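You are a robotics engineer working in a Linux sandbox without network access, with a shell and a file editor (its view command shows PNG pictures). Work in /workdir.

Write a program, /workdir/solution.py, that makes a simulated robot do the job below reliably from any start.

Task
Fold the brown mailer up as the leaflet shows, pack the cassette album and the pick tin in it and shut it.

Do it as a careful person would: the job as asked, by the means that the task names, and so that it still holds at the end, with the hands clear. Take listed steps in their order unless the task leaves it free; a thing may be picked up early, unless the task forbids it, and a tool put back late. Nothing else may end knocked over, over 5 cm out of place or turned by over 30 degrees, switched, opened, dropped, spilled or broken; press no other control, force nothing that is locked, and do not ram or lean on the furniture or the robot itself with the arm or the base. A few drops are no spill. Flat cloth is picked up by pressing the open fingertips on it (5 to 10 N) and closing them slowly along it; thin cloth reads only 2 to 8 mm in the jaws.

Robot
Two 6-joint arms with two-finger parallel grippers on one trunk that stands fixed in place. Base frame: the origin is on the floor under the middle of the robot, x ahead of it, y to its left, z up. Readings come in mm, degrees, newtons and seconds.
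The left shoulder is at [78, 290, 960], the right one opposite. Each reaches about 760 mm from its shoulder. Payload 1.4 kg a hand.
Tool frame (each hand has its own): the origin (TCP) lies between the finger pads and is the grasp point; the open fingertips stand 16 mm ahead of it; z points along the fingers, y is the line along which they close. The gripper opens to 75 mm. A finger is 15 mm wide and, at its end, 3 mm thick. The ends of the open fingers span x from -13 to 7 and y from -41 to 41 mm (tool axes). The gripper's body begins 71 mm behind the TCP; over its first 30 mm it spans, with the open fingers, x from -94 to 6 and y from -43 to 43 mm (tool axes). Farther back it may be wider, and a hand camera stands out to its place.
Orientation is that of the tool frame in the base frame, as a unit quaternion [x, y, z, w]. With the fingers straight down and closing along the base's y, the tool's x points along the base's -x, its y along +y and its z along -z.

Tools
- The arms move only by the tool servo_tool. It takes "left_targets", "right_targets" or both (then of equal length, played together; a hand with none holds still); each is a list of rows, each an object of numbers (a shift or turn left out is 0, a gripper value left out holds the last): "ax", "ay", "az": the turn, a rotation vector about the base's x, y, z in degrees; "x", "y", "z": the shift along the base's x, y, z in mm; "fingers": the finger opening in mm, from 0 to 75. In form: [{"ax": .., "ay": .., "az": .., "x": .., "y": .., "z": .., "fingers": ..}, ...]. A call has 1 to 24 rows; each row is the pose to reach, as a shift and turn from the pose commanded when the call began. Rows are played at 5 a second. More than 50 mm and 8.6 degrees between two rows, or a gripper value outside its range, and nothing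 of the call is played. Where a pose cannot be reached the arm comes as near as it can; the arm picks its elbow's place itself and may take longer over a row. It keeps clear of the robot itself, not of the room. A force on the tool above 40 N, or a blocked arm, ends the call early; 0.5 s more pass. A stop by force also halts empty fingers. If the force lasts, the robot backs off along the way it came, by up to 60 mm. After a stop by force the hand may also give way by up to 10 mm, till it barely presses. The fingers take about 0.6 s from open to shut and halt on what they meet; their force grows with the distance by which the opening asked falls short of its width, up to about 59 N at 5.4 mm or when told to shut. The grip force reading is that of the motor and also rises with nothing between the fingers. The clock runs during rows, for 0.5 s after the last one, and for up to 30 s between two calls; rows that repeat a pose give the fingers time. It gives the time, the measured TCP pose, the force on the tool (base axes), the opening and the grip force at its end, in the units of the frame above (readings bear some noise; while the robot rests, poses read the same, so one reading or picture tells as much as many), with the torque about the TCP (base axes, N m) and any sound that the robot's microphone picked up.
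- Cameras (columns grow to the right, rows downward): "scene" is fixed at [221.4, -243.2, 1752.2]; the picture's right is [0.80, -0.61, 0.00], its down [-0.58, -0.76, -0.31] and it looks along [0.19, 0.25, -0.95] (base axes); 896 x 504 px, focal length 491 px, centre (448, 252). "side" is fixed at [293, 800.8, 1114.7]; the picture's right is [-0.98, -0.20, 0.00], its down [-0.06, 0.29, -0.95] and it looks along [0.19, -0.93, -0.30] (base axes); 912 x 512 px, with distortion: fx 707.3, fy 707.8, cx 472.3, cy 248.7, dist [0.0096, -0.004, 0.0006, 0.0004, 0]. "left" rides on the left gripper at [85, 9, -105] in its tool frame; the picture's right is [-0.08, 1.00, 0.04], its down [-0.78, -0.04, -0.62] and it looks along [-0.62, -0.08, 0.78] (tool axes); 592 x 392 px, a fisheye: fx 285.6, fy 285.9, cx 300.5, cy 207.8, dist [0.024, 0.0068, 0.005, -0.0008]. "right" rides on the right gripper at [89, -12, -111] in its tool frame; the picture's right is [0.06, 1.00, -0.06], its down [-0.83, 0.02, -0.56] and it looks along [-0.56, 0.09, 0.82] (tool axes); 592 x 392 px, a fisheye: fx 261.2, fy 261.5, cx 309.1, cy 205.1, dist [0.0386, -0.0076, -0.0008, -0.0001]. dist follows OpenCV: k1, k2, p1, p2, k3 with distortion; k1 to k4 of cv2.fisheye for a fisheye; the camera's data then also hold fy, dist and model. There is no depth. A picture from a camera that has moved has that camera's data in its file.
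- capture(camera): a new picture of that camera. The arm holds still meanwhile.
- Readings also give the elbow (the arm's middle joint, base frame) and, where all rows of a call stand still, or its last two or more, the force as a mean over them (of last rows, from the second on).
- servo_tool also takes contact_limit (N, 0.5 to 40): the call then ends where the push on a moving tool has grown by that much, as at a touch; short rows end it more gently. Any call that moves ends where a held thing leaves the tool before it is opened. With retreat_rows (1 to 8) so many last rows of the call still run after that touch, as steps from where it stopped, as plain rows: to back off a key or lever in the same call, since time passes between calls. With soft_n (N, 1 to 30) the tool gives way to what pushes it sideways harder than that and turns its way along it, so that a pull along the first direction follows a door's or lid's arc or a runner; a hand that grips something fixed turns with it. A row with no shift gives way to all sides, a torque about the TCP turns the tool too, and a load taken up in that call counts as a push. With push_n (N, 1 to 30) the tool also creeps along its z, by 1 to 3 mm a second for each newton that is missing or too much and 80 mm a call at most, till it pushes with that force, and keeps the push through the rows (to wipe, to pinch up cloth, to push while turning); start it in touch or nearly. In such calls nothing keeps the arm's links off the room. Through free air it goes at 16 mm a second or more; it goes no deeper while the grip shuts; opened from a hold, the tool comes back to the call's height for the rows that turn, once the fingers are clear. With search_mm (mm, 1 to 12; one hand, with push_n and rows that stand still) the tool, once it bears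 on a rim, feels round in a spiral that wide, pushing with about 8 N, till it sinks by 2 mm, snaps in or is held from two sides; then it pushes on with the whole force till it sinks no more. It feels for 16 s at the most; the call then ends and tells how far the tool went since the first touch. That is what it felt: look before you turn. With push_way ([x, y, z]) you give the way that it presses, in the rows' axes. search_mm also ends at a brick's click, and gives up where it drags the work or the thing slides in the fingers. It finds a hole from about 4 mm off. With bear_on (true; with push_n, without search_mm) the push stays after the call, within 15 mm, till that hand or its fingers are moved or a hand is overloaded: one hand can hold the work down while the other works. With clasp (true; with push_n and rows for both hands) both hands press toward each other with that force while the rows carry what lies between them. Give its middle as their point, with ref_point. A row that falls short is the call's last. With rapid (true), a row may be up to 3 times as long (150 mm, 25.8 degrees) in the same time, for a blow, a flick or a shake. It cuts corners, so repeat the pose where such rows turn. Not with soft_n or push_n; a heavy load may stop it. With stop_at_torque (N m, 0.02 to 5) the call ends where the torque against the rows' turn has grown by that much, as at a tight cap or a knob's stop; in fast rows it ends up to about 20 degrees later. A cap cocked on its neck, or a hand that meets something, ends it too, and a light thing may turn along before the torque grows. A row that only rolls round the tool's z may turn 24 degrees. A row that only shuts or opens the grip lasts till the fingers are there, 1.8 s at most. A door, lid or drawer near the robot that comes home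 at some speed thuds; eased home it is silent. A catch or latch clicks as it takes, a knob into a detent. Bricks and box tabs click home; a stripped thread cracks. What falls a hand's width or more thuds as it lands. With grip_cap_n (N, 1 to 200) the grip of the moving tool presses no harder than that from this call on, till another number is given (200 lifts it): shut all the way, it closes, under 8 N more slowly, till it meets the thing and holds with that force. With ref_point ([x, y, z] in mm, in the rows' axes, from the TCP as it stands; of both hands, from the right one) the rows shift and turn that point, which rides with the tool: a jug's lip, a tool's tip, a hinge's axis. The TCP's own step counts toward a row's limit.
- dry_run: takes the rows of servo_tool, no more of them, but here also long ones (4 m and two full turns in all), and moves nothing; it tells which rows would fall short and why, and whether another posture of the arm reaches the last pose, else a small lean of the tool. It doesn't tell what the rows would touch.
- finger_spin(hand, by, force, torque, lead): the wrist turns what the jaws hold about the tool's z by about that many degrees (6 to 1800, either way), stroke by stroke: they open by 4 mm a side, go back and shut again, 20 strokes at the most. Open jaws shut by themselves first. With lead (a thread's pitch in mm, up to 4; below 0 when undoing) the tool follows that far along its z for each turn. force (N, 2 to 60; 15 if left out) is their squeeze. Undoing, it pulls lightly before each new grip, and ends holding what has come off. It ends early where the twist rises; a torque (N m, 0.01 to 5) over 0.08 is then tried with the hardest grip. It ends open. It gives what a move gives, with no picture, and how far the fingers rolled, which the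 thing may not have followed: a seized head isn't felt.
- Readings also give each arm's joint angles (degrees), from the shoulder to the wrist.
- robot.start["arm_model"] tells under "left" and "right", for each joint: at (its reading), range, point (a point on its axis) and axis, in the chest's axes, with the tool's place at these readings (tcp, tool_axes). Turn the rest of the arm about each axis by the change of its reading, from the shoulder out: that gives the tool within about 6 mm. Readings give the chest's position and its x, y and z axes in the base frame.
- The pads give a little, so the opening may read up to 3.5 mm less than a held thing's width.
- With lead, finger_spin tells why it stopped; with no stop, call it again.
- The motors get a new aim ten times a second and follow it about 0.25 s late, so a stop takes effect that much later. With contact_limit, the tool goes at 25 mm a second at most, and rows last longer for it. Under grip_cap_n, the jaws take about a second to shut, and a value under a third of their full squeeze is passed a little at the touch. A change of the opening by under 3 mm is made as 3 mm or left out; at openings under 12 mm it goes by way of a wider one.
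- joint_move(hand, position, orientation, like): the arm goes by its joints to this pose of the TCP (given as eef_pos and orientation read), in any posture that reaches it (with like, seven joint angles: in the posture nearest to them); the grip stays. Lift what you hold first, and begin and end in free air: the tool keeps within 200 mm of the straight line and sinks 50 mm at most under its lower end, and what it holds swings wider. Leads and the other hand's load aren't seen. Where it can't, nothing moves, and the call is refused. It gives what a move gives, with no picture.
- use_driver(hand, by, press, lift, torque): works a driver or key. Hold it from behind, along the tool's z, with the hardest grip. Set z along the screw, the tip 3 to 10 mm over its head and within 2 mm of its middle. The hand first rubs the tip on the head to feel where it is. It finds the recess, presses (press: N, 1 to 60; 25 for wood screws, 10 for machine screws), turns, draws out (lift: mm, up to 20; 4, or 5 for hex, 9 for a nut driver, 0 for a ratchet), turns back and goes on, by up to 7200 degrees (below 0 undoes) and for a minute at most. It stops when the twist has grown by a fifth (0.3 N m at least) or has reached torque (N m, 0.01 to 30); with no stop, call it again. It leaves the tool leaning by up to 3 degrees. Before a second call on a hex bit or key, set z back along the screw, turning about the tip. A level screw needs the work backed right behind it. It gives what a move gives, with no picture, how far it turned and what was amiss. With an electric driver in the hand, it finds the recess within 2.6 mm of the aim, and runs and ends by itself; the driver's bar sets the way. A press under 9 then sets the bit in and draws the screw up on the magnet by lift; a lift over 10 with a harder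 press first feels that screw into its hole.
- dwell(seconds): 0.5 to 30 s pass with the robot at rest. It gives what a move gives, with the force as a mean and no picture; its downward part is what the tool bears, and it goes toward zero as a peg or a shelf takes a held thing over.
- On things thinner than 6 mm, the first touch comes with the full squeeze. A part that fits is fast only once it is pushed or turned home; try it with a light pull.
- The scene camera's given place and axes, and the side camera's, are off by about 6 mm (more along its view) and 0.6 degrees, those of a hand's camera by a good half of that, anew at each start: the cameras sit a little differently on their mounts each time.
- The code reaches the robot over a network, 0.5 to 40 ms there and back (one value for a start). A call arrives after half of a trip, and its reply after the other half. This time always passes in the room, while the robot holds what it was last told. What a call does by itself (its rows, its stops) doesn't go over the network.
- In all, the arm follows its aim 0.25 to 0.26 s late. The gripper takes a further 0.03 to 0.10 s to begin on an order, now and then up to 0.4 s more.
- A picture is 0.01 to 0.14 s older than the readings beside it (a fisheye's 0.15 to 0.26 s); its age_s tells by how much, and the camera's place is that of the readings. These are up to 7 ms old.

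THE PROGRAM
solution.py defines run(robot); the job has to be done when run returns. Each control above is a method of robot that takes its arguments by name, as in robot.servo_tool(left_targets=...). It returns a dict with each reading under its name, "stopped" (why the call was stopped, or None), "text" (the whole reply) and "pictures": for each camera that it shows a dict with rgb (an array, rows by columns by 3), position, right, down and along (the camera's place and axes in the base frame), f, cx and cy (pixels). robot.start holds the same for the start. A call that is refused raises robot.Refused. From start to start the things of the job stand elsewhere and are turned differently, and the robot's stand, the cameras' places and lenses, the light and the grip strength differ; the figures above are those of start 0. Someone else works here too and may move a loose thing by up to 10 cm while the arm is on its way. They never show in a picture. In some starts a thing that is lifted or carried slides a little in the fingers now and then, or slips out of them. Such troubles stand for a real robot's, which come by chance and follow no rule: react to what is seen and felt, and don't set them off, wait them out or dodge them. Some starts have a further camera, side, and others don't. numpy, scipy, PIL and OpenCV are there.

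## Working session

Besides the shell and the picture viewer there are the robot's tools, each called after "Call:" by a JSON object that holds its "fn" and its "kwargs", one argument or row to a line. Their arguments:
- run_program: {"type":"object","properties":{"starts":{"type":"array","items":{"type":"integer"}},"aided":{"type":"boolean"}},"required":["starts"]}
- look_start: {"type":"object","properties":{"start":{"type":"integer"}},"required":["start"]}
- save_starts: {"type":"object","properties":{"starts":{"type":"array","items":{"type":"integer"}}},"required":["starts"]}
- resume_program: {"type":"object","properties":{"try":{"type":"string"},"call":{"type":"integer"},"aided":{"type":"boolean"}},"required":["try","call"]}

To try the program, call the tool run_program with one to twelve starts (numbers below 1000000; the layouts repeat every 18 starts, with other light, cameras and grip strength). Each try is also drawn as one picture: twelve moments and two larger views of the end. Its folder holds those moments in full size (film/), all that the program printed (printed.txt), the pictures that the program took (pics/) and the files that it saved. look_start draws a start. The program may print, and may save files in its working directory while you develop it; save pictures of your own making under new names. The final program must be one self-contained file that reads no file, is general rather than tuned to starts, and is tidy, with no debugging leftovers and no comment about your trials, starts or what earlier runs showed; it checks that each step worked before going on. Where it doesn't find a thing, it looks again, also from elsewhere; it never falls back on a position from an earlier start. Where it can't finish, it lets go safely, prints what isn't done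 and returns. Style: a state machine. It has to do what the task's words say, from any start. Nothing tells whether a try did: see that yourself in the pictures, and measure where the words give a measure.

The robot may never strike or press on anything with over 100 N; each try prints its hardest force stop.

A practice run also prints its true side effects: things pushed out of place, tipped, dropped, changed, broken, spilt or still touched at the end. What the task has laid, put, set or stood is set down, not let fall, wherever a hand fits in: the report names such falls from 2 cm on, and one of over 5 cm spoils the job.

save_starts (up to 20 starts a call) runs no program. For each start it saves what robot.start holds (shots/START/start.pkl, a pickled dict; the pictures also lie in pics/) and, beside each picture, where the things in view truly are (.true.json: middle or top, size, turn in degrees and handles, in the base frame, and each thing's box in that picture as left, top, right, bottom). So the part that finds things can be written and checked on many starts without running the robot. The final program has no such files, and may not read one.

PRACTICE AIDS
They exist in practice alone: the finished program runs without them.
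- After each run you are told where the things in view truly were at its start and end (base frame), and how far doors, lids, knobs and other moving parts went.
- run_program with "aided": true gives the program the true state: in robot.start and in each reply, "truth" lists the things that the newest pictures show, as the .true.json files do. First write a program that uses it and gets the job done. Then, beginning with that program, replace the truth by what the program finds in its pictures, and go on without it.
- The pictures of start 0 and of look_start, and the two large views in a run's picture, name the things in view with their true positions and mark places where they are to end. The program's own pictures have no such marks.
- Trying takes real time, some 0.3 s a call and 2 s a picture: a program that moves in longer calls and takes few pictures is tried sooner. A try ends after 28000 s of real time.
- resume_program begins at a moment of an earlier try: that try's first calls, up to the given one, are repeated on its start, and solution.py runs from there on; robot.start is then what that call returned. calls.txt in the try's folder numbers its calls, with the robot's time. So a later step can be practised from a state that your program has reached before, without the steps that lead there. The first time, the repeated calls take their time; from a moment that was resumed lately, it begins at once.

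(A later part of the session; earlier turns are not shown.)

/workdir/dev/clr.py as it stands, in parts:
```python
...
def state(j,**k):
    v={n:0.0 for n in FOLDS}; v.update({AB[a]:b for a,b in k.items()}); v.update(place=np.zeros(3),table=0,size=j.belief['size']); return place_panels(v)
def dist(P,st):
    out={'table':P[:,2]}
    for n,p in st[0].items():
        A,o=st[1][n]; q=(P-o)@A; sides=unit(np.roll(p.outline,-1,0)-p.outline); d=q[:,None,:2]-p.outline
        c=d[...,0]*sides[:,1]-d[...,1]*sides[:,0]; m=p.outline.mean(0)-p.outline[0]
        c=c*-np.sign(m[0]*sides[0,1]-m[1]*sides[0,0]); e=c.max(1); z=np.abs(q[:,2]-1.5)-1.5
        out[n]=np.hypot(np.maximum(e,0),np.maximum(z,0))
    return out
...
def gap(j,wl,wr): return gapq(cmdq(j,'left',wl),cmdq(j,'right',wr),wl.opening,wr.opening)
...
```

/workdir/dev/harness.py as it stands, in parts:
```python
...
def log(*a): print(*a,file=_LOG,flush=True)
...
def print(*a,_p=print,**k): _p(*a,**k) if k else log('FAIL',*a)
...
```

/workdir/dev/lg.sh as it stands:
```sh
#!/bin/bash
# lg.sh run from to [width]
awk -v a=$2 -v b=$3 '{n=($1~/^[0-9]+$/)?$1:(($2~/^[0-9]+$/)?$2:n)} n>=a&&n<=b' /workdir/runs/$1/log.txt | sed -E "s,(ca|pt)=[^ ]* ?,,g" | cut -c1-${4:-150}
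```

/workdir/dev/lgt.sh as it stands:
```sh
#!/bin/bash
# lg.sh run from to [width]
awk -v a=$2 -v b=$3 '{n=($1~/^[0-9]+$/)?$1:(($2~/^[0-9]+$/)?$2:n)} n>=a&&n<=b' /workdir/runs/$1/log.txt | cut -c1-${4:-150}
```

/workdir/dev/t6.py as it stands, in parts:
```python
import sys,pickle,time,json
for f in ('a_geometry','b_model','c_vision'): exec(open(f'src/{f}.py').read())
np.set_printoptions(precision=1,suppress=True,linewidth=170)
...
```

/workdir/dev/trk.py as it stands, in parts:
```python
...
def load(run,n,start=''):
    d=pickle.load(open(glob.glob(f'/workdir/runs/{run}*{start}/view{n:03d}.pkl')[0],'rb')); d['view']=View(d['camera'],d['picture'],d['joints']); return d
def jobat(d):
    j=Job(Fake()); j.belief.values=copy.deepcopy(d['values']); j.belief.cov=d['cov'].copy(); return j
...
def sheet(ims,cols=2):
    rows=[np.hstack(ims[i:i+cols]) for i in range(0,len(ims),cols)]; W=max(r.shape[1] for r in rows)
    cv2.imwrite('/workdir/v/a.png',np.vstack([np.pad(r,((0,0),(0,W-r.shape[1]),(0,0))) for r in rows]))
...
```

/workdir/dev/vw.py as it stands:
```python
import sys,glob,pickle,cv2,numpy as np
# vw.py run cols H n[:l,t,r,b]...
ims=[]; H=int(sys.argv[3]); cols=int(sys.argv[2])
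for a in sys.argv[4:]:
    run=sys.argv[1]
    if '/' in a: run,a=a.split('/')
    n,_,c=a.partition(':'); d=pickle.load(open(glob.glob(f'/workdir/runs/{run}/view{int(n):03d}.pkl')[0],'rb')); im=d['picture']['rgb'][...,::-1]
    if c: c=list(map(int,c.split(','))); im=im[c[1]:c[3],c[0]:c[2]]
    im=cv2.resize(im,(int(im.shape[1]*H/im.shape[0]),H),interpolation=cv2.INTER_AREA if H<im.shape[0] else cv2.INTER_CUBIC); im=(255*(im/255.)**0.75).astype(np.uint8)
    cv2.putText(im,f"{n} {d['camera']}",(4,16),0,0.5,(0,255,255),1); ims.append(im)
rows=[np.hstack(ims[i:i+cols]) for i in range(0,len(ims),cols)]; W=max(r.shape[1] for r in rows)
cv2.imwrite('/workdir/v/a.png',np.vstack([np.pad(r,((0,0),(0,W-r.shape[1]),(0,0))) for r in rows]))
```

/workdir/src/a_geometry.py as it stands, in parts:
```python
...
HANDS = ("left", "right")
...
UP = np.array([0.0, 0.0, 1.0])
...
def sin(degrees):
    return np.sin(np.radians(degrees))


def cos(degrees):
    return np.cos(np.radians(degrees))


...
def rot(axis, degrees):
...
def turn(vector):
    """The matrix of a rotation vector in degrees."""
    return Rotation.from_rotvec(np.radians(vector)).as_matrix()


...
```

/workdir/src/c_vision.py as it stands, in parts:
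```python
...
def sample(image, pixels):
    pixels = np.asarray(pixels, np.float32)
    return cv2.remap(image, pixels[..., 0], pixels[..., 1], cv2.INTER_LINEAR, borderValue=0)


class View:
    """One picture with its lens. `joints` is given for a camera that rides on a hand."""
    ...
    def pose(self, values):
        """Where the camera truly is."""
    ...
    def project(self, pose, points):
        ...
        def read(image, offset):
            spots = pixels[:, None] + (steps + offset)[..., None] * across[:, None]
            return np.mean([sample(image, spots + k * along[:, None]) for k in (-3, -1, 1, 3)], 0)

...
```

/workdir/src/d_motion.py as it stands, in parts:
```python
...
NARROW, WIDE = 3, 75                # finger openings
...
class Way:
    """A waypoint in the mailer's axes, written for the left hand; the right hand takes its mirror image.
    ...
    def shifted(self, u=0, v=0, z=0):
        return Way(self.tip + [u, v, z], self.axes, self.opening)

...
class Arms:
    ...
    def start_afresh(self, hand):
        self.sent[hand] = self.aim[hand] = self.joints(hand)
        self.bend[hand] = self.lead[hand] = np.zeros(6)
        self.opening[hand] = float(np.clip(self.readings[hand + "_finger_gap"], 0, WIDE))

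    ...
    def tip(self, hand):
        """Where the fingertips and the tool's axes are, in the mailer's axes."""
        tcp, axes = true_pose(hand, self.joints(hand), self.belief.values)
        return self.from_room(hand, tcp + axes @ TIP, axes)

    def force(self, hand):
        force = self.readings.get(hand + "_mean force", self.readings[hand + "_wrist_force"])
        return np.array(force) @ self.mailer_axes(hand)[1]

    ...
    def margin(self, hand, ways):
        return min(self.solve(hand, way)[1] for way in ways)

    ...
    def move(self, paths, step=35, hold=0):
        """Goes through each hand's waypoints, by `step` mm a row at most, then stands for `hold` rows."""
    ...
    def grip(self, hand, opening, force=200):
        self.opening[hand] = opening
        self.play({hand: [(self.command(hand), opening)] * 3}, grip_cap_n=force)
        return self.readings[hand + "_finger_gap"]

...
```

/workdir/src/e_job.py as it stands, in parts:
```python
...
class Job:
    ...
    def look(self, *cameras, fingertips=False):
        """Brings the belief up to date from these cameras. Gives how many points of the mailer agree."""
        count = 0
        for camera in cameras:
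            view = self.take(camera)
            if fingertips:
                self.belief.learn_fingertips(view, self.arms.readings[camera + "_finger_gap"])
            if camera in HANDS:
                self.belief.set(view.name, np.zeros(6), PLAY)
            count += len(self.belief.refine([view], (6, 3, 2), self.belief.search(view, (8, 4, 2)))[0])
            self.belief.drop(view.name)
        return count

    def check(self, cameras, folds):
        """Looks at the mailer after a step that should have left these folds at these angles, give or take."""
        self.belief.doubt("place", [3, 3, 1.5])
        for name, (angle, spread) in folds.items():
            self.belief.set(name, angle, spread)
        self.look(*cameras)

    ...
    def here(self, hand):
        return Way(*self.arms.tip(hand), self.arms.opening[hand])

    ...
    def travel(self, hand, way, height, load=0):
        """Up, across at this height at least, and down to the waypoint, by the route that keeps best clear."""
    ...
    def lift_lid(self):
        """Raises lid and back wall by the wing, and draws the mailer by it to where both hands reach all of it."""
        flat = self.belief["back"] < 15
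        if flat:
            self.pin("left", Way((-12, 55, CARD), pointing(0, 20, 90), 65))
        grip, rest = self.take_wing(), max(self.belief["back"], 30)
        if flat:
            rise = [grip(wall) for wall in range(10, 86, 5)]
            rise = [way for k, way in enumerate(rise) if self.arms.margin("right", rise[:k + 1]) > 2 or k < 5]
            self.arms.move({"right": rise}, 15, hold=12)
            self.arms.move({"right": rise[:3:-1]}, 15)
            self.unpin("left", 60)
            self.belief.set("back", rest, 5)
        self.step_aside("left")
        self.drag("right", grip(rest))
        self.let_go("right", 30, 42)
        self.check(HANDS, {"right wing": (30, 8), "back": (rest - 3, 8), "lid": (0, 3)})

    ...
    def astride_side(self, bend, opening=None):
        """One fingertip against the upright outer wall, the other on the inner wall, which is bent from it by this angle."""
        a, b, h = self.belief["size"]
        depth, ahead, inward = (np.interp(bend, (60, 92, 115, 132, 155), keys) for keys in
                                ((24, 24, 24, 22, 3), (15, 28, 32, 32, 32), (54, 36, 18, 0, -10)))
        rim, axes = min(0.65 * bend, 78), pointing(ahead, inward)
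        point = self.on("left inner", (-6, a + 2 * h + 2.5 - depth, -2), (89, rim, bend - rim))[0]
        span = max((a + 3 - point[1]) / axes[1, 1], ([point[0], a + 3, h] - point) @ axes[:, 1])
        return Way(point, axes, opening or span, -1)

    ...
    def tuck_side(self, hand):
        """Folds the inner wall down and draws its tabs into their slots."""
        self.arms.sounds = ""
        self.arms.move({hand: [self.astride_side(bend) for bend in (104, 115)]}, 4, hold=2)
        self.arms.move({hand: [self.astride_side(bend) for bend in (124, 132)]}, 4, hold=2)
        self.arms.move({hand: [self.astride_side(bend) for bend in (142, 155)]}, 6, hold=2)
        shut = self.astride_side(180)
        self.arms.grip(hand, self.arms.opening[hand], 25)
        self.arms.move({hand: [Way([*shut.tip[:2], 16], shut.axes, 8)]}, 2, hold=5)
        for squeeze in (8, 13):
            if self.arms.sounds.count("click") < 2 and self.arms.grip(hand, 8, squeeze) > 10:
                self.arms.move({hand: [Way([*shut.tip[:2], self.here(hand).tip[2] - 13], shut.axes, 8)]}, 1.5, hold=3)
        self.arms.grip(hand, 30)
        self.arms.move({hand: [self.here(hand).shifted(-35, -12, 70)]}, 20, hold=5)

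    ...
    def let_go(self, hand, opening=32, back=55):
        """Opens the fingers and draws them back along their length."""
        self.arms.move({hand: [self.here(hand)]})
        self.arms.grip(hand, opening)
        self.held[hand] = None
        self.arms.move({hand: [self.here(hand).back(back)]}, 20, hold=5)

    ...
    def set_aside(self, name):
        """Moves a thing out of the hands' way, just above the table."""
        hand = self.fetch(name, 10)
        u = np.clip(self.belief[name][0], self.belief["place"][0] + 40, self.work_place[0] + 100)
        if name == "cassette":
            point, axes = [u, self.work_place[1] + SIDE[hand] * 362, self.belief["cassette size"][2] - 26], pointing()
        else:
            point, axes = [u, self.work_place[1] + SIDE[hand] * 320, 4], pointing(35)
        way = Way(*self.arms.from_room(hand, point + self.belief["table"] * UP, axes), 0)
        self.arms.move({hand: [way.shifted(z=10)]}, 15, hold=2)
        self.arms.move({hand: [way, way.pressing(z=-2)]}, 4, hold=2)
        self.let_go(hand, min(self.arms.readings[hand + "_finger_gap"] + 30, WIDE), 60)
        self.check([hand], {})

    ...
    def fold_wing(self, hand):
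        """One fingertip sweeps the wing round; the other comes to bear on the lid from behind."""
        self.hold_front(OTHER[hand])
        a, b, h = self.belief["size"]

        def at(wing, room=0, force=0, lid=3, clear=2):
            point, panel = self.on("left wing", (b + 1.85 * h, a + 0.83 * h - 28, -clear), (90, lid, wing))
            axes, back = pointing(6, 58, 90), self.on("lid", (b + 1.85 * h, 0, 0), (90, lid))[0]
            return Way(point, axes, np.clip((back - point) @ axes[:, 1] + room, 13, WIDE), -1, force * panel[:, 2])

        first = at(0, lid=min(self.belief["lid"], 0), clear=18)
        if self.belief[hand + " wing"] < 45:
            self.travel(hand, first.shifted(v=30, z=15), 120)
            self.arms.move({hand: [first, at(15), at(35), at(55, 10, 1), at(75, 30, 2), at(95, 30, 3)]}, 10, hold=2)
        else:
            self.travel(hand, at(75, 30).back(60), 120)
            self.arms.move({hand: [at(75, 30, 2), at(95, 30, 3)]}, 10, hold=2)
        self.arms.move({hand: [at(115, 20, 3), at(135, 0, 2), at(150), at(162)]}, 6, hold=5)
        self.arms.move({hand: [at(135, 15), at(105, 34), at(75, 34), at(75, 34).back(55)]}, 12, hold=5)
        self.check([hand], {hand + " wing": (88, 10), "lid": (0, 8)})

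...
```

```bash
cd /workdir && python3 - <<'P'
from dev.ed import *
sub('hook','''
    def hook(self, hand, hinge, out, length, axes, push=7, opening=40, top=60):
        """Walks a fingertip outward over a flat panel till it steps down onto the table, presses on the panel's edge
        and eases it up so far that it stays clear of the table."""
        hinge, out = np.array([*hinge, 0.0]), np.array([*out, 0.0])
        finger, axes = np.sign(axes[:, 1] @ out), turn(7 * np.cross(UP, out)) @ axes

        def at(radius, rise, push=0, down=0):
            return Way(hinge + radius * (out * cos(rise) + UP * sin(rise)), axes, opening, finger, -push * out - down * UP)

        self.travel(hand, at(length - 10, 0).shifted(z=16), 60)
        self.check([hand], {})
        heights = []
        for radius in length + np.arange(-11, 10, 2.5):
            self.arms.move({hand: [at(radius - 1, 0).shifted(z=8), at(radius, 0).shifted(z=8), at(radius, 0, 0, 3)]}, 4, hold=1)
            heights.append(self.arms.tip(hand)[0][2])
            if max(heights) - heights[-1] > 1.4:
                break
        hinge += (self.arms.tip(hand)[0] - at(length + 1.5, 0).tip) * np.abs(out + UP) - 0.5 * UP
        self.arms.move({hand: [at(length, 0, 0, 4), at(length, 0, 4, 6), at(length, 0, push, 6), at(length, 0, push, 3), at(length, 0, push)]}, 3, hold=2)
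        self.arms.move({hand: [at(length, rise, push + (4.5 - push) * rise / top) for rise in np.linspace(10, top, 6)]}, 3, hold=5)
        self.arms.move({hand: [at(length, top).shifted(*(30 * out))]}, 8, hold=5)
''')
rep('''((24, 24, 24, 22, 3), (15, 28, 32, 32, 32), (54, 36, 18, 0, -10)))''','''((24, 24, 24, 22, 3), (24, 44, 44, 40, 33), (54, 36, 16, 0, -10)))''')
rep('''        self.arms.move({hand: [Way([*shut.tip[:2], 16], shut.axes, 8)]}, 2, hold=5)
        for squeeze in (8, 13):
            if self.arms.sounds.count("click") < 2 and self.arms.grip(hand, 8, squeeze) > 10:
                self.arms.move({hand: [Way([*shut.tip[:2], self.here(hand).tip[2] - 13], shut.axes, 8)]}, 1.5, hold=3)
        self.arms.grip(hand, 30)
''','''        self.arms.move({hand: [clamp(16)]}, 2, hold=5)
        if self.arms.gap(hand) > 16.5:
            self.arms.move({hand: [clamp(self.here(hand).tip[2] + 3)]}, 2, hold=5)
        for squeeze in (8, 13):
            if self.arms.sounds.count("click") < 2 and 10 < self.arms.grip(hand, 8, squeeze) < 22:
                self.arms.move({hand: [clamp(self.here(hand).tip[2] - 13)]}, 1.5, hold=3)
        self.arms.grip(hand, self.arms.gap(hand) + 16)
''')
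rep('''        self.arms.sounds = ""
''','''        shut = self.astride_side(180)

        def clamp(height):
            return Way([*shut.tip[:2], height], shut.axes, 8)

        self.arms.sounds = ""
''')
rep('''        shut = self.astride_side(180)
        self.arms.grip(hand, self.arms.opening[hand], 25)''','''        self.arms.grip(hand, self.arms.opening[hand], 25)''')
rep('''    def force(self, hand):''','''    def gap(self, hand):
        return self.readings[hand + "_finger_gap"]

    def force(self, hand):''','/workdir/src/d_motion.py')
rep('self.let_go("right", 30, 42)','self.let_go("right", 46, 42)')
rep('''(b + 1.85 * h, a + 0.83 * h - 28, -clear), (90, lid, wing))''','''(b + 1.85 * h, a + 0.83 * h - np.interp(wing, (55, 95), (23, 28)), -clear), (90, lid, wing))''')
rep('''[first, at(15), at(35), at(55, 10, 1),''','''[first, at(15, lid=6), at(35, lid=10), at(55, 10, 1, 7),''')
import re
for f in('c_vision','d_motion','e_job'):
    p=f'/workdir/src/{f}.py'; s=open(p).read()
    s=s.replace('self.arms.readings[hand + "_finger_gap"]','self.arms.gap(hand)').replace('self.arms.readings[camera + "_finger_gap"]','self.arms.gap(camera)')
    s=s.replace('np.clip(self.readings[hand + "_finger_gap"], 0, WIDE)','np.clip(self.gap(hand), 0, WIDE)').replace('''grip_cap_n=force)
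        return self.readings[hand + "_finger_gap"]''','''grip_cap_n=force)
        return self.gap(hand)''')
    open(p,'w').write(s)
P
sed -i 's/def _i(a): return .*/def _i(a): return "("+" ".join(str(round(x)) for x in a)+")"/' dev/harness.py
cat dev/feas.py | head -40; sed -n 1,109p dev/clr.py | cut -c1-220 | head -60
```

```text
import sys; sys.path.insert(0,'/workdir/dev')
from clr import *
def steps(size):
    j=job(size=size); B=j.belief
    for n,v in(('cassette',(110,17,70)),('tin',(60,40,16))): B.set(n,(500,300,0),0); B.set(n+' size',v,0)
    out={}
    def rec(name,f,**ang):
        for k,v in ang.items(): B.set(AB[k],v,0)
        R={h:[] for h in HANDS}
        def move(paths,*a,**k):
            for h,p in paths.items(): R[h]+=p
        j.arms.move=move; j.arms.settle=lambda h:None; j.arms.grip=lambda *a:2.0; j.check=lambda *a,**k:None
        j.travel=lambda h,w,*z:R[h].append(w); j.here=lambda h:R[h][-1]; j.arms.tip=lambda h:(R[h][-1].tip,R[h][-1].axes)
        f(); out[name]=R
    rec('back',j.fold_back,B=30); rec('raiseF',j.raise_front,B=80); rec('foldF',j.fold_front,F=50,B=65)
    for h in HANDS:
        c=h[0]
        rec(c+'hold',lambda:j.hold_front(h),F=86); rec(c+'be',lambda:j.fold_back_ear(h)); rec(c+'fe',lambda:j.fold_front_ear(h))
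        rec(c+'hook',lambda:j.hook_side(h)); rec(c+'raise',lambda:j.raise_side(h),**{c+'wt':25})
        rec(c+'roll',lambda:j.roll_side(h),**{c+'ow':48,c+'wt':20}); rec(c+'tuck',lambda:j.tuck_side(h)); rec(c+'wing',lambda:j.fold_wing(h))
    rec('ear',lambda:j.hold_ear('left'),lbe=87); rec('ca',lambda:j.lay_cassette('left')); rec('tin',lambda:j.lay_tin('right'))
    rec('bend',lambda:j.bend_tuck('left')); rec('shut',lambda:j.shut_lid('left'),T=50)
    return j,out
if __name__=='__main__':
  j,S=steps((96,59,57.5))
  for yaw in (-15,0,15):
    for y in (-100,0,100):
      print(yaw,y,end=': ')
      for x in (370,390,410,450):
        j.belief.values['place'][:]=(x,y,yaw)
        m={n:min(j.arms.margin(h,w) for h,w in R.items() if w) for n,R in S.items()}
        print(x,' '.join(f'{n}{v:.0f}' for n,v in m.items() if v<3),end=' | ')
      print()
"""offline clearance tool: from dev.clr import *"""
import glob,json,pickle,copy,sys
exec(''.join(open(f).read() for f in sorted(glob.glob('/workdir/src/[a-z]_*.py'))))
np.set_printoptions(precision=1,suppress=True,linewidth=200)
class Fake:
    class Refused(Exception): pass
    start=pickle.load(open('/workdir/shots/0/start.pkl','rb'))
def job(place=(375,0,0),size=(96,59,57.5),table=740):
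    j=Job(Fake()); B=j.belief; B.set('place',place,0); B.set('size',size,0); B.set('table',table,0)
    for h in HANDS: B.values[h+' joints'][:]=0
    return j
def truth(n):
    T={}
    for f in glob.glob(f'/workdir/shots/{n}/pics/*.true.json'):
        for t in json.load(open(f))['things']: T[t['name'].replace('brown mailer ','')]=t
    return T
_C={}
def cloud(op):
    op=round(op)
    if op in _C: return _C[op]
    P=[];S=[]
    for s in (0,4,8,13,19,26,34,43,52,61,70,78):
        w=np.interp(s,[0,10,50,65,78],[4,13,45,62,94]); t=np.interp(s,[0,50,80],[3,18,18])
        for x in np.linspace(-w,6.5,2+int(w/10)):
            for y in(-op/2-t,-op/2,op/2,op/2+t): P.append((x,y,15.5-s)); S.append(s)
    for x in np.linspace(-94,10,10):
        for y in np.linspace(-45,45,9):
            for z in(-70,-85,-101):
                if z==-70 or abs(y)>44 or x in(-94,10): P.append((x,y,z)); S.append(100)
    for z in np.arange(-200,-100,14):
        for t in range(0,360,30): P.append((-44+31*cos(t),31*sin(t),z)); S.append(150)
    for x in(75,102):
        for y in(-22,0,22):
            for z in(-95,-125): P.append((x,y,z)); S.append(200)
    for x in range(-10,101,12): P.append((x,0,-135)); S.append(200)
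    _C[op]=np.array(P,float),np.array(S); return _C[op]
def pts(way):
    P,S=cloud(way.opening); return way.tip+(P-TIP)@way.axes.T,S
AB={'F':'front','B':'back','L':'lid','T':'tuck',**{''.join(w[0] for w in n.split()):n for n in FOLDS if ' ' in n}}
def state(j,**k):
    v={n:0.0 for n in FOLDS}; v.update({AB[a]:b for a,b in k.items()}); v.update(place=np.zeros(3),table=0,size=j.belief['size']); return place_panels(v)
def dist(P,st):
    out={'table':P[:,2]}
    for n,p in st[0].items():
        A,o=st[1][n]; q=(P-o)@A; sides=unit(np.roll(p.outline,-1,0)-p.outline); d=q[:,None,:2]-p.outline
        c=d[...,0]*sides[:,1]-d[...,1]*sides[:,0]; m=p.outline.mean(0)-p.outline[0]
        c=c*-np.sign(m[0]*sides[0,1]-m[1]*sides[0,0]); e=c.max(1); z=np.abs(q[:,2]-1.5)-1.5
        out[n]=np.hypot(np.maximum(e,0),np.maximum(z,0))
    return out
def clear(way,st,skip=10):
    """(clearance, panel, part); near the tip less room is asked for. Left-hand frame."""
    P,S=pts(way); k=S>skip; D=dist(P[k],st); best=(99,'',0)
    for n,d in D.items():
        d=d*np.maximum(1,45/S[k]); i=d.argmin()
        if d[i]<best[0]: best=(round(d[i]),n,int(S[k][i]))
    return best
def apart(wl,wr):
    from scipy.spatial import cKDTree
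    return round(cKDTree(pts(wl)[0]).query(pts(wr)[0]*[1,-1,1])[0].min())
def low(way,v0=195):
```

```bash
cd /workdir && cat > /tmp/t.py <<'P'
from dev.clr import *
for size in((91.5,58.8,61.6),(99.6,53.6,58.1),(97.4,64.9,55.3),(100.4,56.4,60.6)):
    j=job((303+1.7*size[1],-15,0),size); print(size)
    for bend in(60,76,90,104,115,124,132,142,155,180):
        w=j.astride_side(bend)
        if bend==180: w=Way([*w.tip[:2],12],w.axes,14)
        P,S=pts(w); k=S>10
        c=[round(dist(P[k],state(j,F=88,B=91,lw=x))['left wing'].min()) for x in(0,20,35,50)]
        D=dist(P[k],state(j,F=88,B=91))
        print('  ',bend,w.tip,round(w.opening),'wing',c,'front',round(D['front'].min()),'cam z',round(P[S==200,2].min()),'M',[round(j.arms.margin(h,[w])) for h in HANDS],end=';\n')
P
PYTHONPATH=. python3 /tmp/t.py | head -22
```

```text
Traceback (most recent call last):
  File "/tmp/t.py", line 1, in <module>
    from dev.clr import *
  File "/workdir/dev/clr.py", line 3, in <module>
    exec(''.join(open(f).read() for f in sorted(glob.glob('/workdir/src/[a-z]_*.py'))))
    ~~~~^^^^^^^^^^^^^^^^^^^^^^^^^^^^^^^^^^^^^^^^^^^^^^^^^^^^^^^^^^^^^^^^^^^^^^^^^^^^^^^
  File "<string>", line 5, in <module>
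ModuleNotFoundError: No module named 'cv2'
```

```bash
cd /workdir && python3 - < /tmp/t.py | head -22
```

```text
(91.5, 58.8, 61.6)
   60 [ 3.2 78.  67.9] 56 wing [9, 4, 0, 0] front 56 cam z 70 M [42, 39];
   76 [ 4.7 75.3 63.6] 54 wing [13, 7, 8, 8] front 50 cam z 60 M [42, 40];
   90 [ 4.5 74.  59.3] 51 wing [19, 10, 5, 8] front 41 cam z 46 M [35, 33];
   104 [ 0.9 73.8 54.5] 46 wing [27, 18, 8, 8] front 34 cam z 50 M [35, 32];
   115 [-2.  74.4 50.4] 42 wing [36, 23, 15, 6] front 29 cam z 53 M [32, 32];
   124 [-4.3 74.9 46.8] 40 wing [38, 26, 16, 11] front 26 cam z 59 M [30, 30];
   132 [-6.  75.8 43.9] 37 wing [37, 28, 20, 9] front 25 cam z 64 M [30, 30];
   142 [-6.9 76.  34. ] 40 wing [32, 22, 13, 6] front 21 cam z 61 M [31, 31];
   155 [-8.  79.5 20.1] 41 wing [26, 18, 9, 0] front 16 cam z 54 M [33, 33];
   180 [-7.  91.6 12. ] 14 wing [24, 16, 2, 0] front 10 cam z 46 M [33, 33];
(99.6, 53.6, 58.1)
   60 [ 2.4 87.6 64.4] 51 wing [14, 4, 2, 1] front 51 cam z 67 M [41, 38];
   76 [ 3.8 85.1 60.6] 49 wing [14, 6, 6, 6] front 45 cam z 57 M [39, 37];
   90 [ 3.6 83.9 56.7] 47 wing [20, 11, 5, 8] front 37 cam z 44 M [32, 30];
   104 [ 0.3 83.6 52.3] 42 wing [29, 19, 11, 6] front 30 cam z 48 M [32, 29];
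   115 [-2.3 84.  48.6] 39 wing [38, 21, 15, 10] front 26 cam z 51 M [28, 28];
   124 [-4.4 84.4 45.3] 37 wing [37, 26, 16, 14] front 24 cam z 58 M [26, 26];
   132 [-6.  85.2 42.7] 35 wing [36, 30, 20, 13] front 22 cam z 63 M [25, 25];
   142 [-6.9 85.  33.1] 38 wing [28, 23, 16, 5] front 18 cam z 60 M [26, 26];
   155 [-7.9 88.1 19.6] 39 wing [21, 13, 5, 2] front 13 cam z 53 M [28, 28];
   180 [-6.9 99.4 12. ] 14 wing [19, 12, 4, 0] front 10 cam z 46 M [29, 29];
```

```bash
cd /workdir && for r in runs/085_* runs/086_* runs/090_*; do python3 - $r <<'P'
import sys,re
d=sys.argv[1]; st=''; last={}; o=[]
for l in open(d+'/log.txt'):
    w=l.split()
    if 'STATE' in l: st=' '.join(w[2:-1])
    for k,x,y,z,yaw,t in re.findall(r'(ca|pt|bm)=\[(-?\d+),(-?\d+),(\d+)\](-?\d+)/(\d+)',l):
        p=(int(x),int(y))
        if k in last and abs(p[0]-last[k][0])+abs(p[1]-last[k][1])>(25 if k=='bm' else 5):
            if not(k=='ca' and 'cassette' in st and w[1] not in('travel','AID') or k=='pt' and 'tin' in st and w[1] not in('travel','AID') or k=='bm' and w[1] in('drag','raise_front')) and abs(p[1]-last[k][1])<200: o.append(f'{w[0]} {w[1]} {st[:9]} {k}{last[k]}>{p}')
        last[k]=p
print(d[5:],'; '.join(o)[:230])
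P
done
```

```text
085_start1 302 fold_wing FOLD_WING bm(430, -28)>(439, 13); 302 fold_wing FOLD_WING ca(451, -27)>(457, 17); 302 fold_wing FOLD_WING pt(440, -24)>(443, 17); 307 travel BEND_TUCK bm(439, 13)>(427, -18); 307 travel BEND_TUCK ca(457, 17)>(425, -2
085_start10 288 drag FOLD_WING ca(448, -10)>(439, -8); 288 drag FOLD_WING pt(444, -14)>(435, -12); 335 shut_lid SHUT_LID  ca(440, -9)>(432, -6); 335 shut_lid SHUT_LID  pt(435, -13)>(429, -10); 336 shut_lid SHUT_LID  ca(432, -6)>(439, -9); 336
085_start11 100 fold_back FOLD_BACK bm(379, 5)>(300, 78); 396 shut_lid SHUT_LID  ca(409, -7)>(403, -3); 396 shut_lid SHUT_LID  pt(392, -2)>(386, 1); 397 shut_lid SHUT_LID  ca(403, -3)>(409, -7); 397 shut_lid SHUT_LID  pt(386, 1)>(392, -2); 39
085_start5 
086_start12 359 shut_lid SHUT_LID  ca(433, -3)>(428, 1); 359 shut_lid SHUT_LID  pt(422, 0)>(418, 4); 360 shut_lid SHUT_LID  ca(428, 1)>(431, -2); 360 shut_lid SHUT_LID  pt(418, 4)>(421, 1); 362 shut_lid SHUT_LID  ca(431, -2)>(426, 0)
086_start14 309 drag FOLD_WING ca(429, -8)>(419, -15); 309 drag FOLD_WING pt(423, -6)>(413, -13); 341 shut_lid SHUT_LID  ca(418, -19)>(414, -17); 341 shut_lid SHUT_LID  pt(412, -17)>(408, -15)
086_start16 346 shut_lid SHUT_LID  pt(420, -6)>(425, -8); 348 shut_lid SHUT_LID  ca(439, -8)>(434, -7); 348 shut_lid SHUT_LID  pt(425, -8)>(420, -6)
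086_start17 342 shut_lid SHUT_LID  ca(440, -26)>(436, -23); 342 shut_lid SHUT_LID  pt(425, -23)>(422, -20); 345 shut_lid SHUT_LID  ca(437, -25)>(433, -22); 346 unpin SHUT_LID  ca(433, -22)>(437, -25); 346 unpin SHUT_LID  pt(420, -20)>(423, -2
086_start2 36 travel SET_ASIDE pt(485, -270)>(449, -209); 369 shut_lid SHUT_LID  ca(427, -4)>(420, -13); 369 shut_lid SHUT_LID  pt(418, -6)>(414, -14); 377 travel SHUT_LID  bm(401, -9)>(372, 9); 377 travel SHUT_LID  ca(420, -13)>(391, 9); 37
086_start4 294 travel PACK tin pt(515, -405)>(548, -412)
086_start5 
086_start7 345 shut_lid SHUT_LID  ca(421, -17)>(424, -21); 345 shut_lid SHUT_LID  pt(404, -12)>(407, -16); 347 shut_lid SHUT_LID  ca(424, -21)>(420, -19)
086_start8 374 shut_lid SHUT_LID  ca(414, -2)>(418, -4); 374 shut_lid SHUT_LID  pt(399, -9)>(404, -12); 376 shut_lid SHUT_LID  ca(418, -4)>(412, -2); 376 shut_lid SHUT_LID  pt(404, -12)>(398, -9)
090_start0 311 drag FOLD_WING ca(427, -5)>(414, -16); 311 drag FOLD_WING pt(413, 1)>(400, -9)
090_start1 230 travel LOCK_SIDE bm(428, -29)>(435, -9)
090_start13 358 shut_lid SHUT_LID  ca(430, 3)>(425, 6); 358 shut_lid SHUT_LID  pt(416, 4)>(412, 6); 361 press_home SHUT_LID  ca(427, 5)>(421, 6); 361 press_home SHUT_LID  pt(414, 4)>(409, 6)
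090_start15 284 travel PACK tin pt(528, -348)>(454, -375); 349 shut_lid SHUT_LID  ca(439, 4)>(435, 7); 352 press_home SHUT_LID  ca(436, 6)>(431, 7); 352 press_home SHUT_LID  pt(418, 1)>(414, 3)
090_start2 
090_start3 317 fold_wing FOLD_WING ca(400, -10)>(403, -14); 317 fold_wing FOLD_WING pt(389, -7)>(394, -11); 318 fold_wing FOLD_WING ca(403, -14)>(398, -10); 318 fold_wing FOLD_WING pt(394, -11)>(389, -8); 356 press_home SHUT_LID  ca(401, -18
090_start6 
090_start9 
```

```bash
cd /workdir && dev/lgt.sh 086_start2 34 42 140; dev/lgt.sh 090_start15 281 290 140; dev/lgt.sh 086_start4 292 303 140; dev/lgt.sh 085_start11 96 108 140; cat runs/090_start15/printed.txt | head; python3 - <<'P'
import pickle
d=pickle.load(open('/workdir/runs/090_start0/view002.pkl','rb'))
print(d['truth']['ca'],d['truth']['pt']); print([ (k,t['name']) for k,t in d['truth'].items() if 'mailer' not in t['name']])
P
```

```text
34 AID (0.2 0.2 0.5) [206] 
34 STATE SET_ASIDE tin t=48
36 travel r(105 290 41) g75 e(-2 0 -4) F(0 0 0)  pt=[449,-209,738]-82/0
39 AID (0.0 -0.4 0.5) [5] 
41 fetch r(81 251 8) g75 e(1 -2 4) F(0 1 1)  
282 AID (-0.3 -0.2 -0.2) [79] 
282 STATE PACK tin t=518
283 travel l(0 199 109) g61 e(0 -1 -1) F(1 1 0)  
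284 travel r(89 360 43) g72 e(-2 -1 -1) F(0 0 0)  pt=[454,-375,738]-161/0
287 AID (-0.7 -0.3 -0.3) [101] 
288 fetch r(48 380 5) g72 e(2 0 1) F(-1 0 1)  
290 fetch r(54 380 77) g42 e(5 0 2) F(0 0 -1)  pt=[459,-377,809]-161/0
292 fetch r(132 397 75) g41 e(2 2 0) F(0 0 -1)  pt=[515,-405,825]149/0
   !! 293 stopped in row 4 (right hand): the held thing left the tool; the commanded pose is now the
294 travel r(0 -2 39) g0 e(-1 -2 1) F(0 0 0)  pt=[548,-412,768]139/90
295 lay_tin r(-1 4 20) g0 e(-1 4 -3) F(-2 0 7)  
296 let_go r(0 4 21) g0 e(0 0 1) F(-1 -2 3)  ca=[421,-9,758]-92/90
298 let_go r(-46 6 86) g14 e(0 1 -1) F(1 -1 0)  
301 AID (0.2 -0.0 0.1) [77] 
301 STATE PACK tin t=551
302 travel r(-3 203 111) g60 e(-3 3 1) F(0 0 1)  
303 travel r(138 386 40) g75 e(1 1 -5) F(0 0 1)  
   ?? 96 ["left hand out of reach, approached as far as the arm can: row 1 (row 1: the arm would meet the robot's body; short by 15.0 mm and
97 travel r(122 134 9) g2 e(-5 0 1) F(-2 0 1)  
98 fold_back r(124 63 9) g2 e(-3 -1 1) F(-1 1 1)  bm=[379,5,733]-87/0 L=0
100 fold_back r(0 70 29) g2 e(-7 5 -8) F(2 0 -1)  bm=[300,78,734]-106/1 low=1 F=1 L=1
101 fold_back r(78 144 96) g2 e(3 0 -1) F(-2 -1 1)  bm=[310,75,733]-99/0
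102 unpin l(-8 -8 81) g3 e(27 3 37) F(1 -1 0) M2  
105 AID (-0.6 -0.7 -0.4) [108, 179] 
105 STATE LIFT_LID t=181
106 travel r(144 128 59) g36 e(-3 0 0) F(0 0 1)  
107 take_wing r(150 99 60) g36 e(3 -1 1) F(-1 1 1)  
{'name': 'cassette album', 'centre': [509.0, 304.0, 771.0], 'size': [118.0, 17.0, 68.0], 'yaw': -88.0, 'tilt': 0, 'foot_top_z': [737.0, 805.0]} {'name': 'pick tin', 'centre': [470.0, -324.0, 746.0], 'size': [62.0, 41.0, 17.0], 'yaw': 140.0, 'tilt': 0, 'foot_top_z': [737.0, 754.0]}
[('ca', 'cassette album'), ('pt', 'pick tin')]
```

```bash
cd /workdir && grep -E "STATE|AID" runs/090_start13/log.txt | awk '{printf "%s %s %s %s; ", $1,($2=="AID"?"":$3),($2=="AID"?"":$4),""}' | sed 's/t=[0-9]*//g; s/  */ /g'; python3 dev/vw.py 090_start13 3 330 2 3 4 $(for n in 91 130 187; do echo $((n-2)) $((n-1)) $n:330,30,700,275; done) 2>&1 | tail -1
```

```text
0 SURVEY ; 19 ; 19 SET_ASIDE cassette ; 23 ; 34 ; 34 SET_ASIDE tin ; 38 ; 49 ; 49 HOOK_WING ; 55 ; 64 ; 64 LIFT_LID ; 78 ; 84 ; 84 FOLD_BACK ; 95 ; 95 RAISE_FRONT ; 110 ; 110 FOLD_FRONT ; 122 ; 122 FOLD_BACK_EAR left ; 130 ; 134 ; 138 ; 146 ; 146 FOLD_FRONT_EAR left ; 153 ; 153 FOLD_BACK_EAR right ; 165 ; 173 ; 173 FOLD_FRONT_EAR right ; 180 ; 180 HOOK_SIDE right ; 184 ; 193 ; 193 RAISE_SIDE right ; 202 ; 202 LOCK_SIDE right ; 228 ; 228 HOOK_SIDE left ; 235 ; 239 ; 248 ; 248 RAISE_SIDE left ; 257 ; 257 LOCK_SIDE left ; 271 ; 271 PACK cassette ; 280 ; 291 ; 291 PACK tin ; 296 ; 307 ; 307 FOLD_WING right ; 315 ; 322 ; 322 FOLD_WING left ; 333 ; 340 ; 340 BEND_TUCK left ; 348 ; 348 SHUT_LID left ; 355 ; 367 ; 367 DONE ; IndexError: list index out of range
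```

```bash
cd /workdir && python3 dev/vw.py 090_start13 3 300 3 4 2 $(for n in 95 146 202 322; do echo $((n-2)) $((n-1)) $n:250,60,650,330; done)
```

```text
(no output)
```

View /workdir/v/a.png

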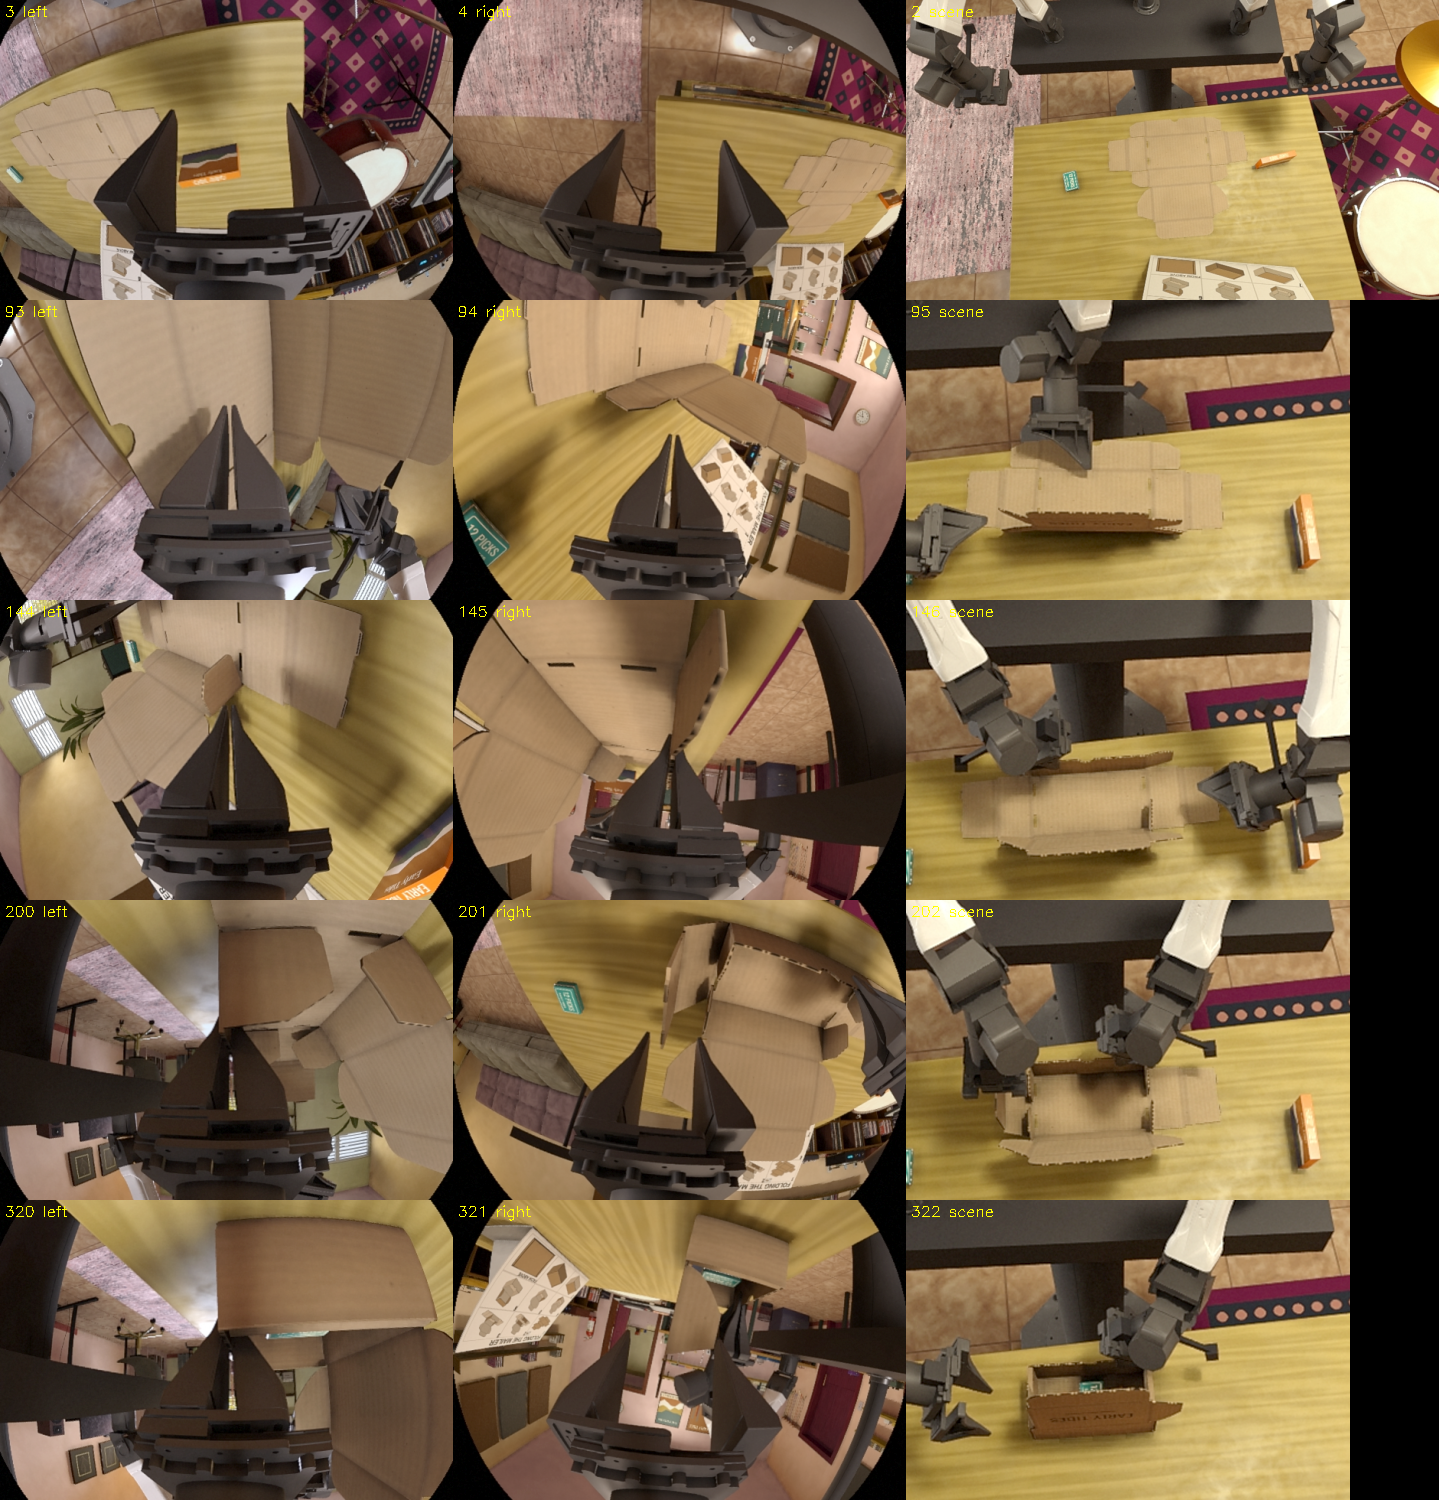

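```bash
cd /workdir && python3 dev/vw.py 090_start13 4 230 21 37 278 289 295 306 291:330,130,560,290 307:330,130,560,290 086_start16/003 086_start16/002:150,0,800,420 090_start9/003 090_start9/002:150,0,800,420 346 347 365 366
```

```text
(no output)
```

View /workdir/v/a.png

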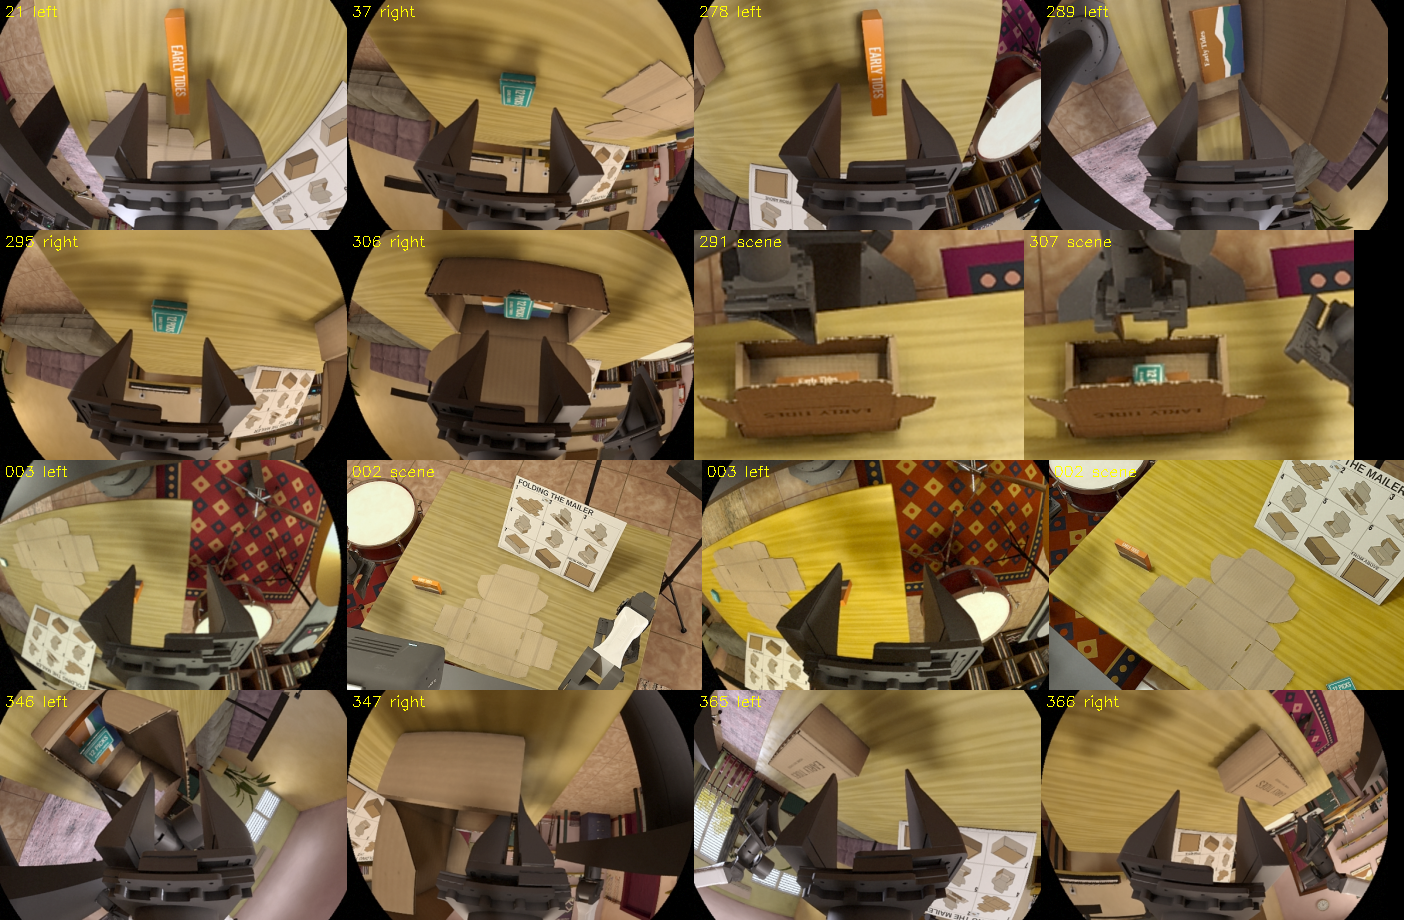

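```bash
cd /workdir && cat > dev/ds.py <<'P'
from dev.trk import *
RUNS=sorted(glob.glob('/workdir/runs/08[56]_*')+glob.glob('/workdir/runs/090_*'))
def ld(run,n):
    d=pickle.load(open(f'{run}/view{n:03d}.pkl','rb')); d['view']=View(d['camera'],d['picture'],d['joints']); return d
def checks(run):
    """(call, state, is last check of state)"""
    o=[]; st=''
    for l in open(run+'/log.txt'):
        w=l.split()
        if 'STATE' in l:
            st=' '.join(w[2:-1])
            if o: o[-1][2]=True
        elif len(w)>1 and w[1]=='AID' and st!='SURVEY': o.append([int(w[0]),st,False])
    return o
def R(s): return [r for r in RUNS if r.endswith(s)][-1]
P
python3 - <<'P'
from dev.ds import *
for run in RUNS[4:]:
    cs=checks(run); B=jobat(ld(run,cs[0][0])).belief; out=run[-7:]
    def tint(d,pts):
        v=d['view']; px=v.project(v.pose(B.values),np.array(pts)); c=sample(v.colour,px[None])[0]; return '(%3.0f %4.0f)'%tuple(100*np.median(c[:,1:],0))
    def top(t):
        A=rot('z',t['yaw']); return [np.array(t['centre'])+A@[x*t['size'][0],y*t['size'][1],t['size'][2]/2] for x in(-.45,-.4,.4,.45) for y in(-.3,0,.3)]
    d=ld(run,2); T=d['truth']; c=np.array(T['bm']['centre'])
    out+=f" scene card{tint(d,[c+[x,y,0] for x in(-30,30) for y in(-30,30)])} table{tint(d,[c+[x,y,0] for x in(250,230) for y in(-180,180)])} ca{tint(d,top(T['ca']))} tin{tint(d,top(T['pt']))}"
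    for key,k,o in(('PACK cassette','ca',2),('PACK tin','pt',1)):
        n=[c[0] for c in cs if c[1]==key]
        if n:
            d=ld(run,n[0]-o); t=d['truth'][k]; c=np.array([*t['centre'][:2],B['table']]); out+=f" | {k}{tint(d,top(t))} table{tint(d,[c+[x,y,0] for x in(-20,0) for y in(-70,70)])}"
    print(out)
P
```

```text
start12 scene card( 38  -73) table( 32 -105) ca( 60  -92) tin(-21  -78) | ca( 59 -110) table( 41 -101) | pt( -1  -77) table( 49 -134)
start14 scene card( 28  -69) table( 57  -34) ca( 16  -23) tin(  4  -28) | ca(125 -139) table( 81  -37) | pt( 16  -13) table( 71  -15)
start16 scene card( 33  -61) table( 35  -96) ca( 44  -98) tin(  9  -19) | ca( 70 -128) table( 35  -99) | pt(-20  -48) table( 28  -57)
start17 scene card( 30  -75) table( 36 -288) ca(105 -203) tin( 13  -39) | ca(141 -199) table( 92 -173) | pt( -8  -31) table( 39 -132)
_start2 scene card( 38  -53) table( 46  -68) ca( 70  -71) tin(-16  -34) | ca(102 -147) table( 35  -92) | pt(-18  -71) table( 68 -106)
_start4 scene card( 44  -57) table( 41  -89) ca( 87  -96) tin(-51  -29) | ca(124 -157) table( 55  -94) | pt( 21  -76) table( 69 -127)
_start5 scene card( 55  -50) table( 59 -147) ca( 93 -120) tin( 29  -19)
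_start7 scene card( 45  -66) table( 59 -151) ca( 80 -113) tin( 24  -30) | ca( 89 -161) table( 51 -163) | pt(  2  -44) table( 70 -121)
_start8 scene card( 49  -73) table( 52 -100) ca(111 -155) tin(-53  -35) | ca(104 -110) table( 52  -83) | pt( 23  -61) table( 65 -109)
_start0 scene card( 48  -60) table( 72  -31) ca(122 -123) tin( -2  -26) | ca(130 -170) table( 91  -43) | pt( 38  -41) table(100  -38)
_start1 scene card( 43  -49) table( 97  -63) ca( 88  -56) tin( 31  -48)
start13 scene card( 43  -66) table( 36 -108) ca( 76 -102) tin(-58  -36) | ca(137 -184) table( 37  -92) | pt( -3  -64) table( 59 -134)
start15 scene card( 39  -47) table( 30 -128) ca(114 -120) tin(-76  -26) | ca(127 -134) table( 43 -118) | pt(  0  -23) table( 23  -58)
_start2 scene card( 38  -53) table( 46  -68) ca( 69  -69) tin(-21  -30) | ca(102 -150) table( 35  -94) | pt(  2  -68) table( 71 -112)
_start3 scene card( 52  -61) table( 45 -142) ca(  2   -5) tin(-41  -28) | ca(128 -174) table( 45 -186) | pt(-38  -56) table( 59 -261)
_start6 scene card( 33  -54) table( 83 -100) ca(101 -141) tin(-71  -18)
_start9 scene card( 30  -58) table( 37 -225) ca( 54 -164) tin(-82  -38)
```

```bash
cd /workdir && python3 - <<'P'
from dev.ds import *
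ims=[]
for run in RUNS[1:]:
    cs=checks(run); B=jobat(ld(run,cs[0][0])).belief; row=[]
    def crop(d,k,r):
        v=d['view']; px=v.project(v.pose(B.values),np.array([d['truth'][k]['centre']]))[0]
        im=cv2.getRectSubPix(v.lens['rgb'],(2*r,2*r),tuple(map(float,px))); return cv2.resize(im,(110,110),interpolation=cv2.INTER_AREA if r>55 else cv2.INTER_CUBIC)[...,::-1]
    d=ld(run,2); row=[crop(d,'ca',45),crop(d,'pt',30)]
    for key,k,o in(('PACK cassette','ca',2),('PACK tin','pt',1)):
        n=[c[0] for c in cs if c[1]==key]
        if n: row.append(crop(ld(run,n[0]-o),k,110 if k=='ca' else 55)); row.append(crop(ld(run,n[1]-o),k,80))
    if len(row)==6: ims+=row
sheet(ims,12)
P
```

```text
Traceback (most recent call last):
  File "<stdin>", line 4, in <module>
IndexError: list index out of range
```

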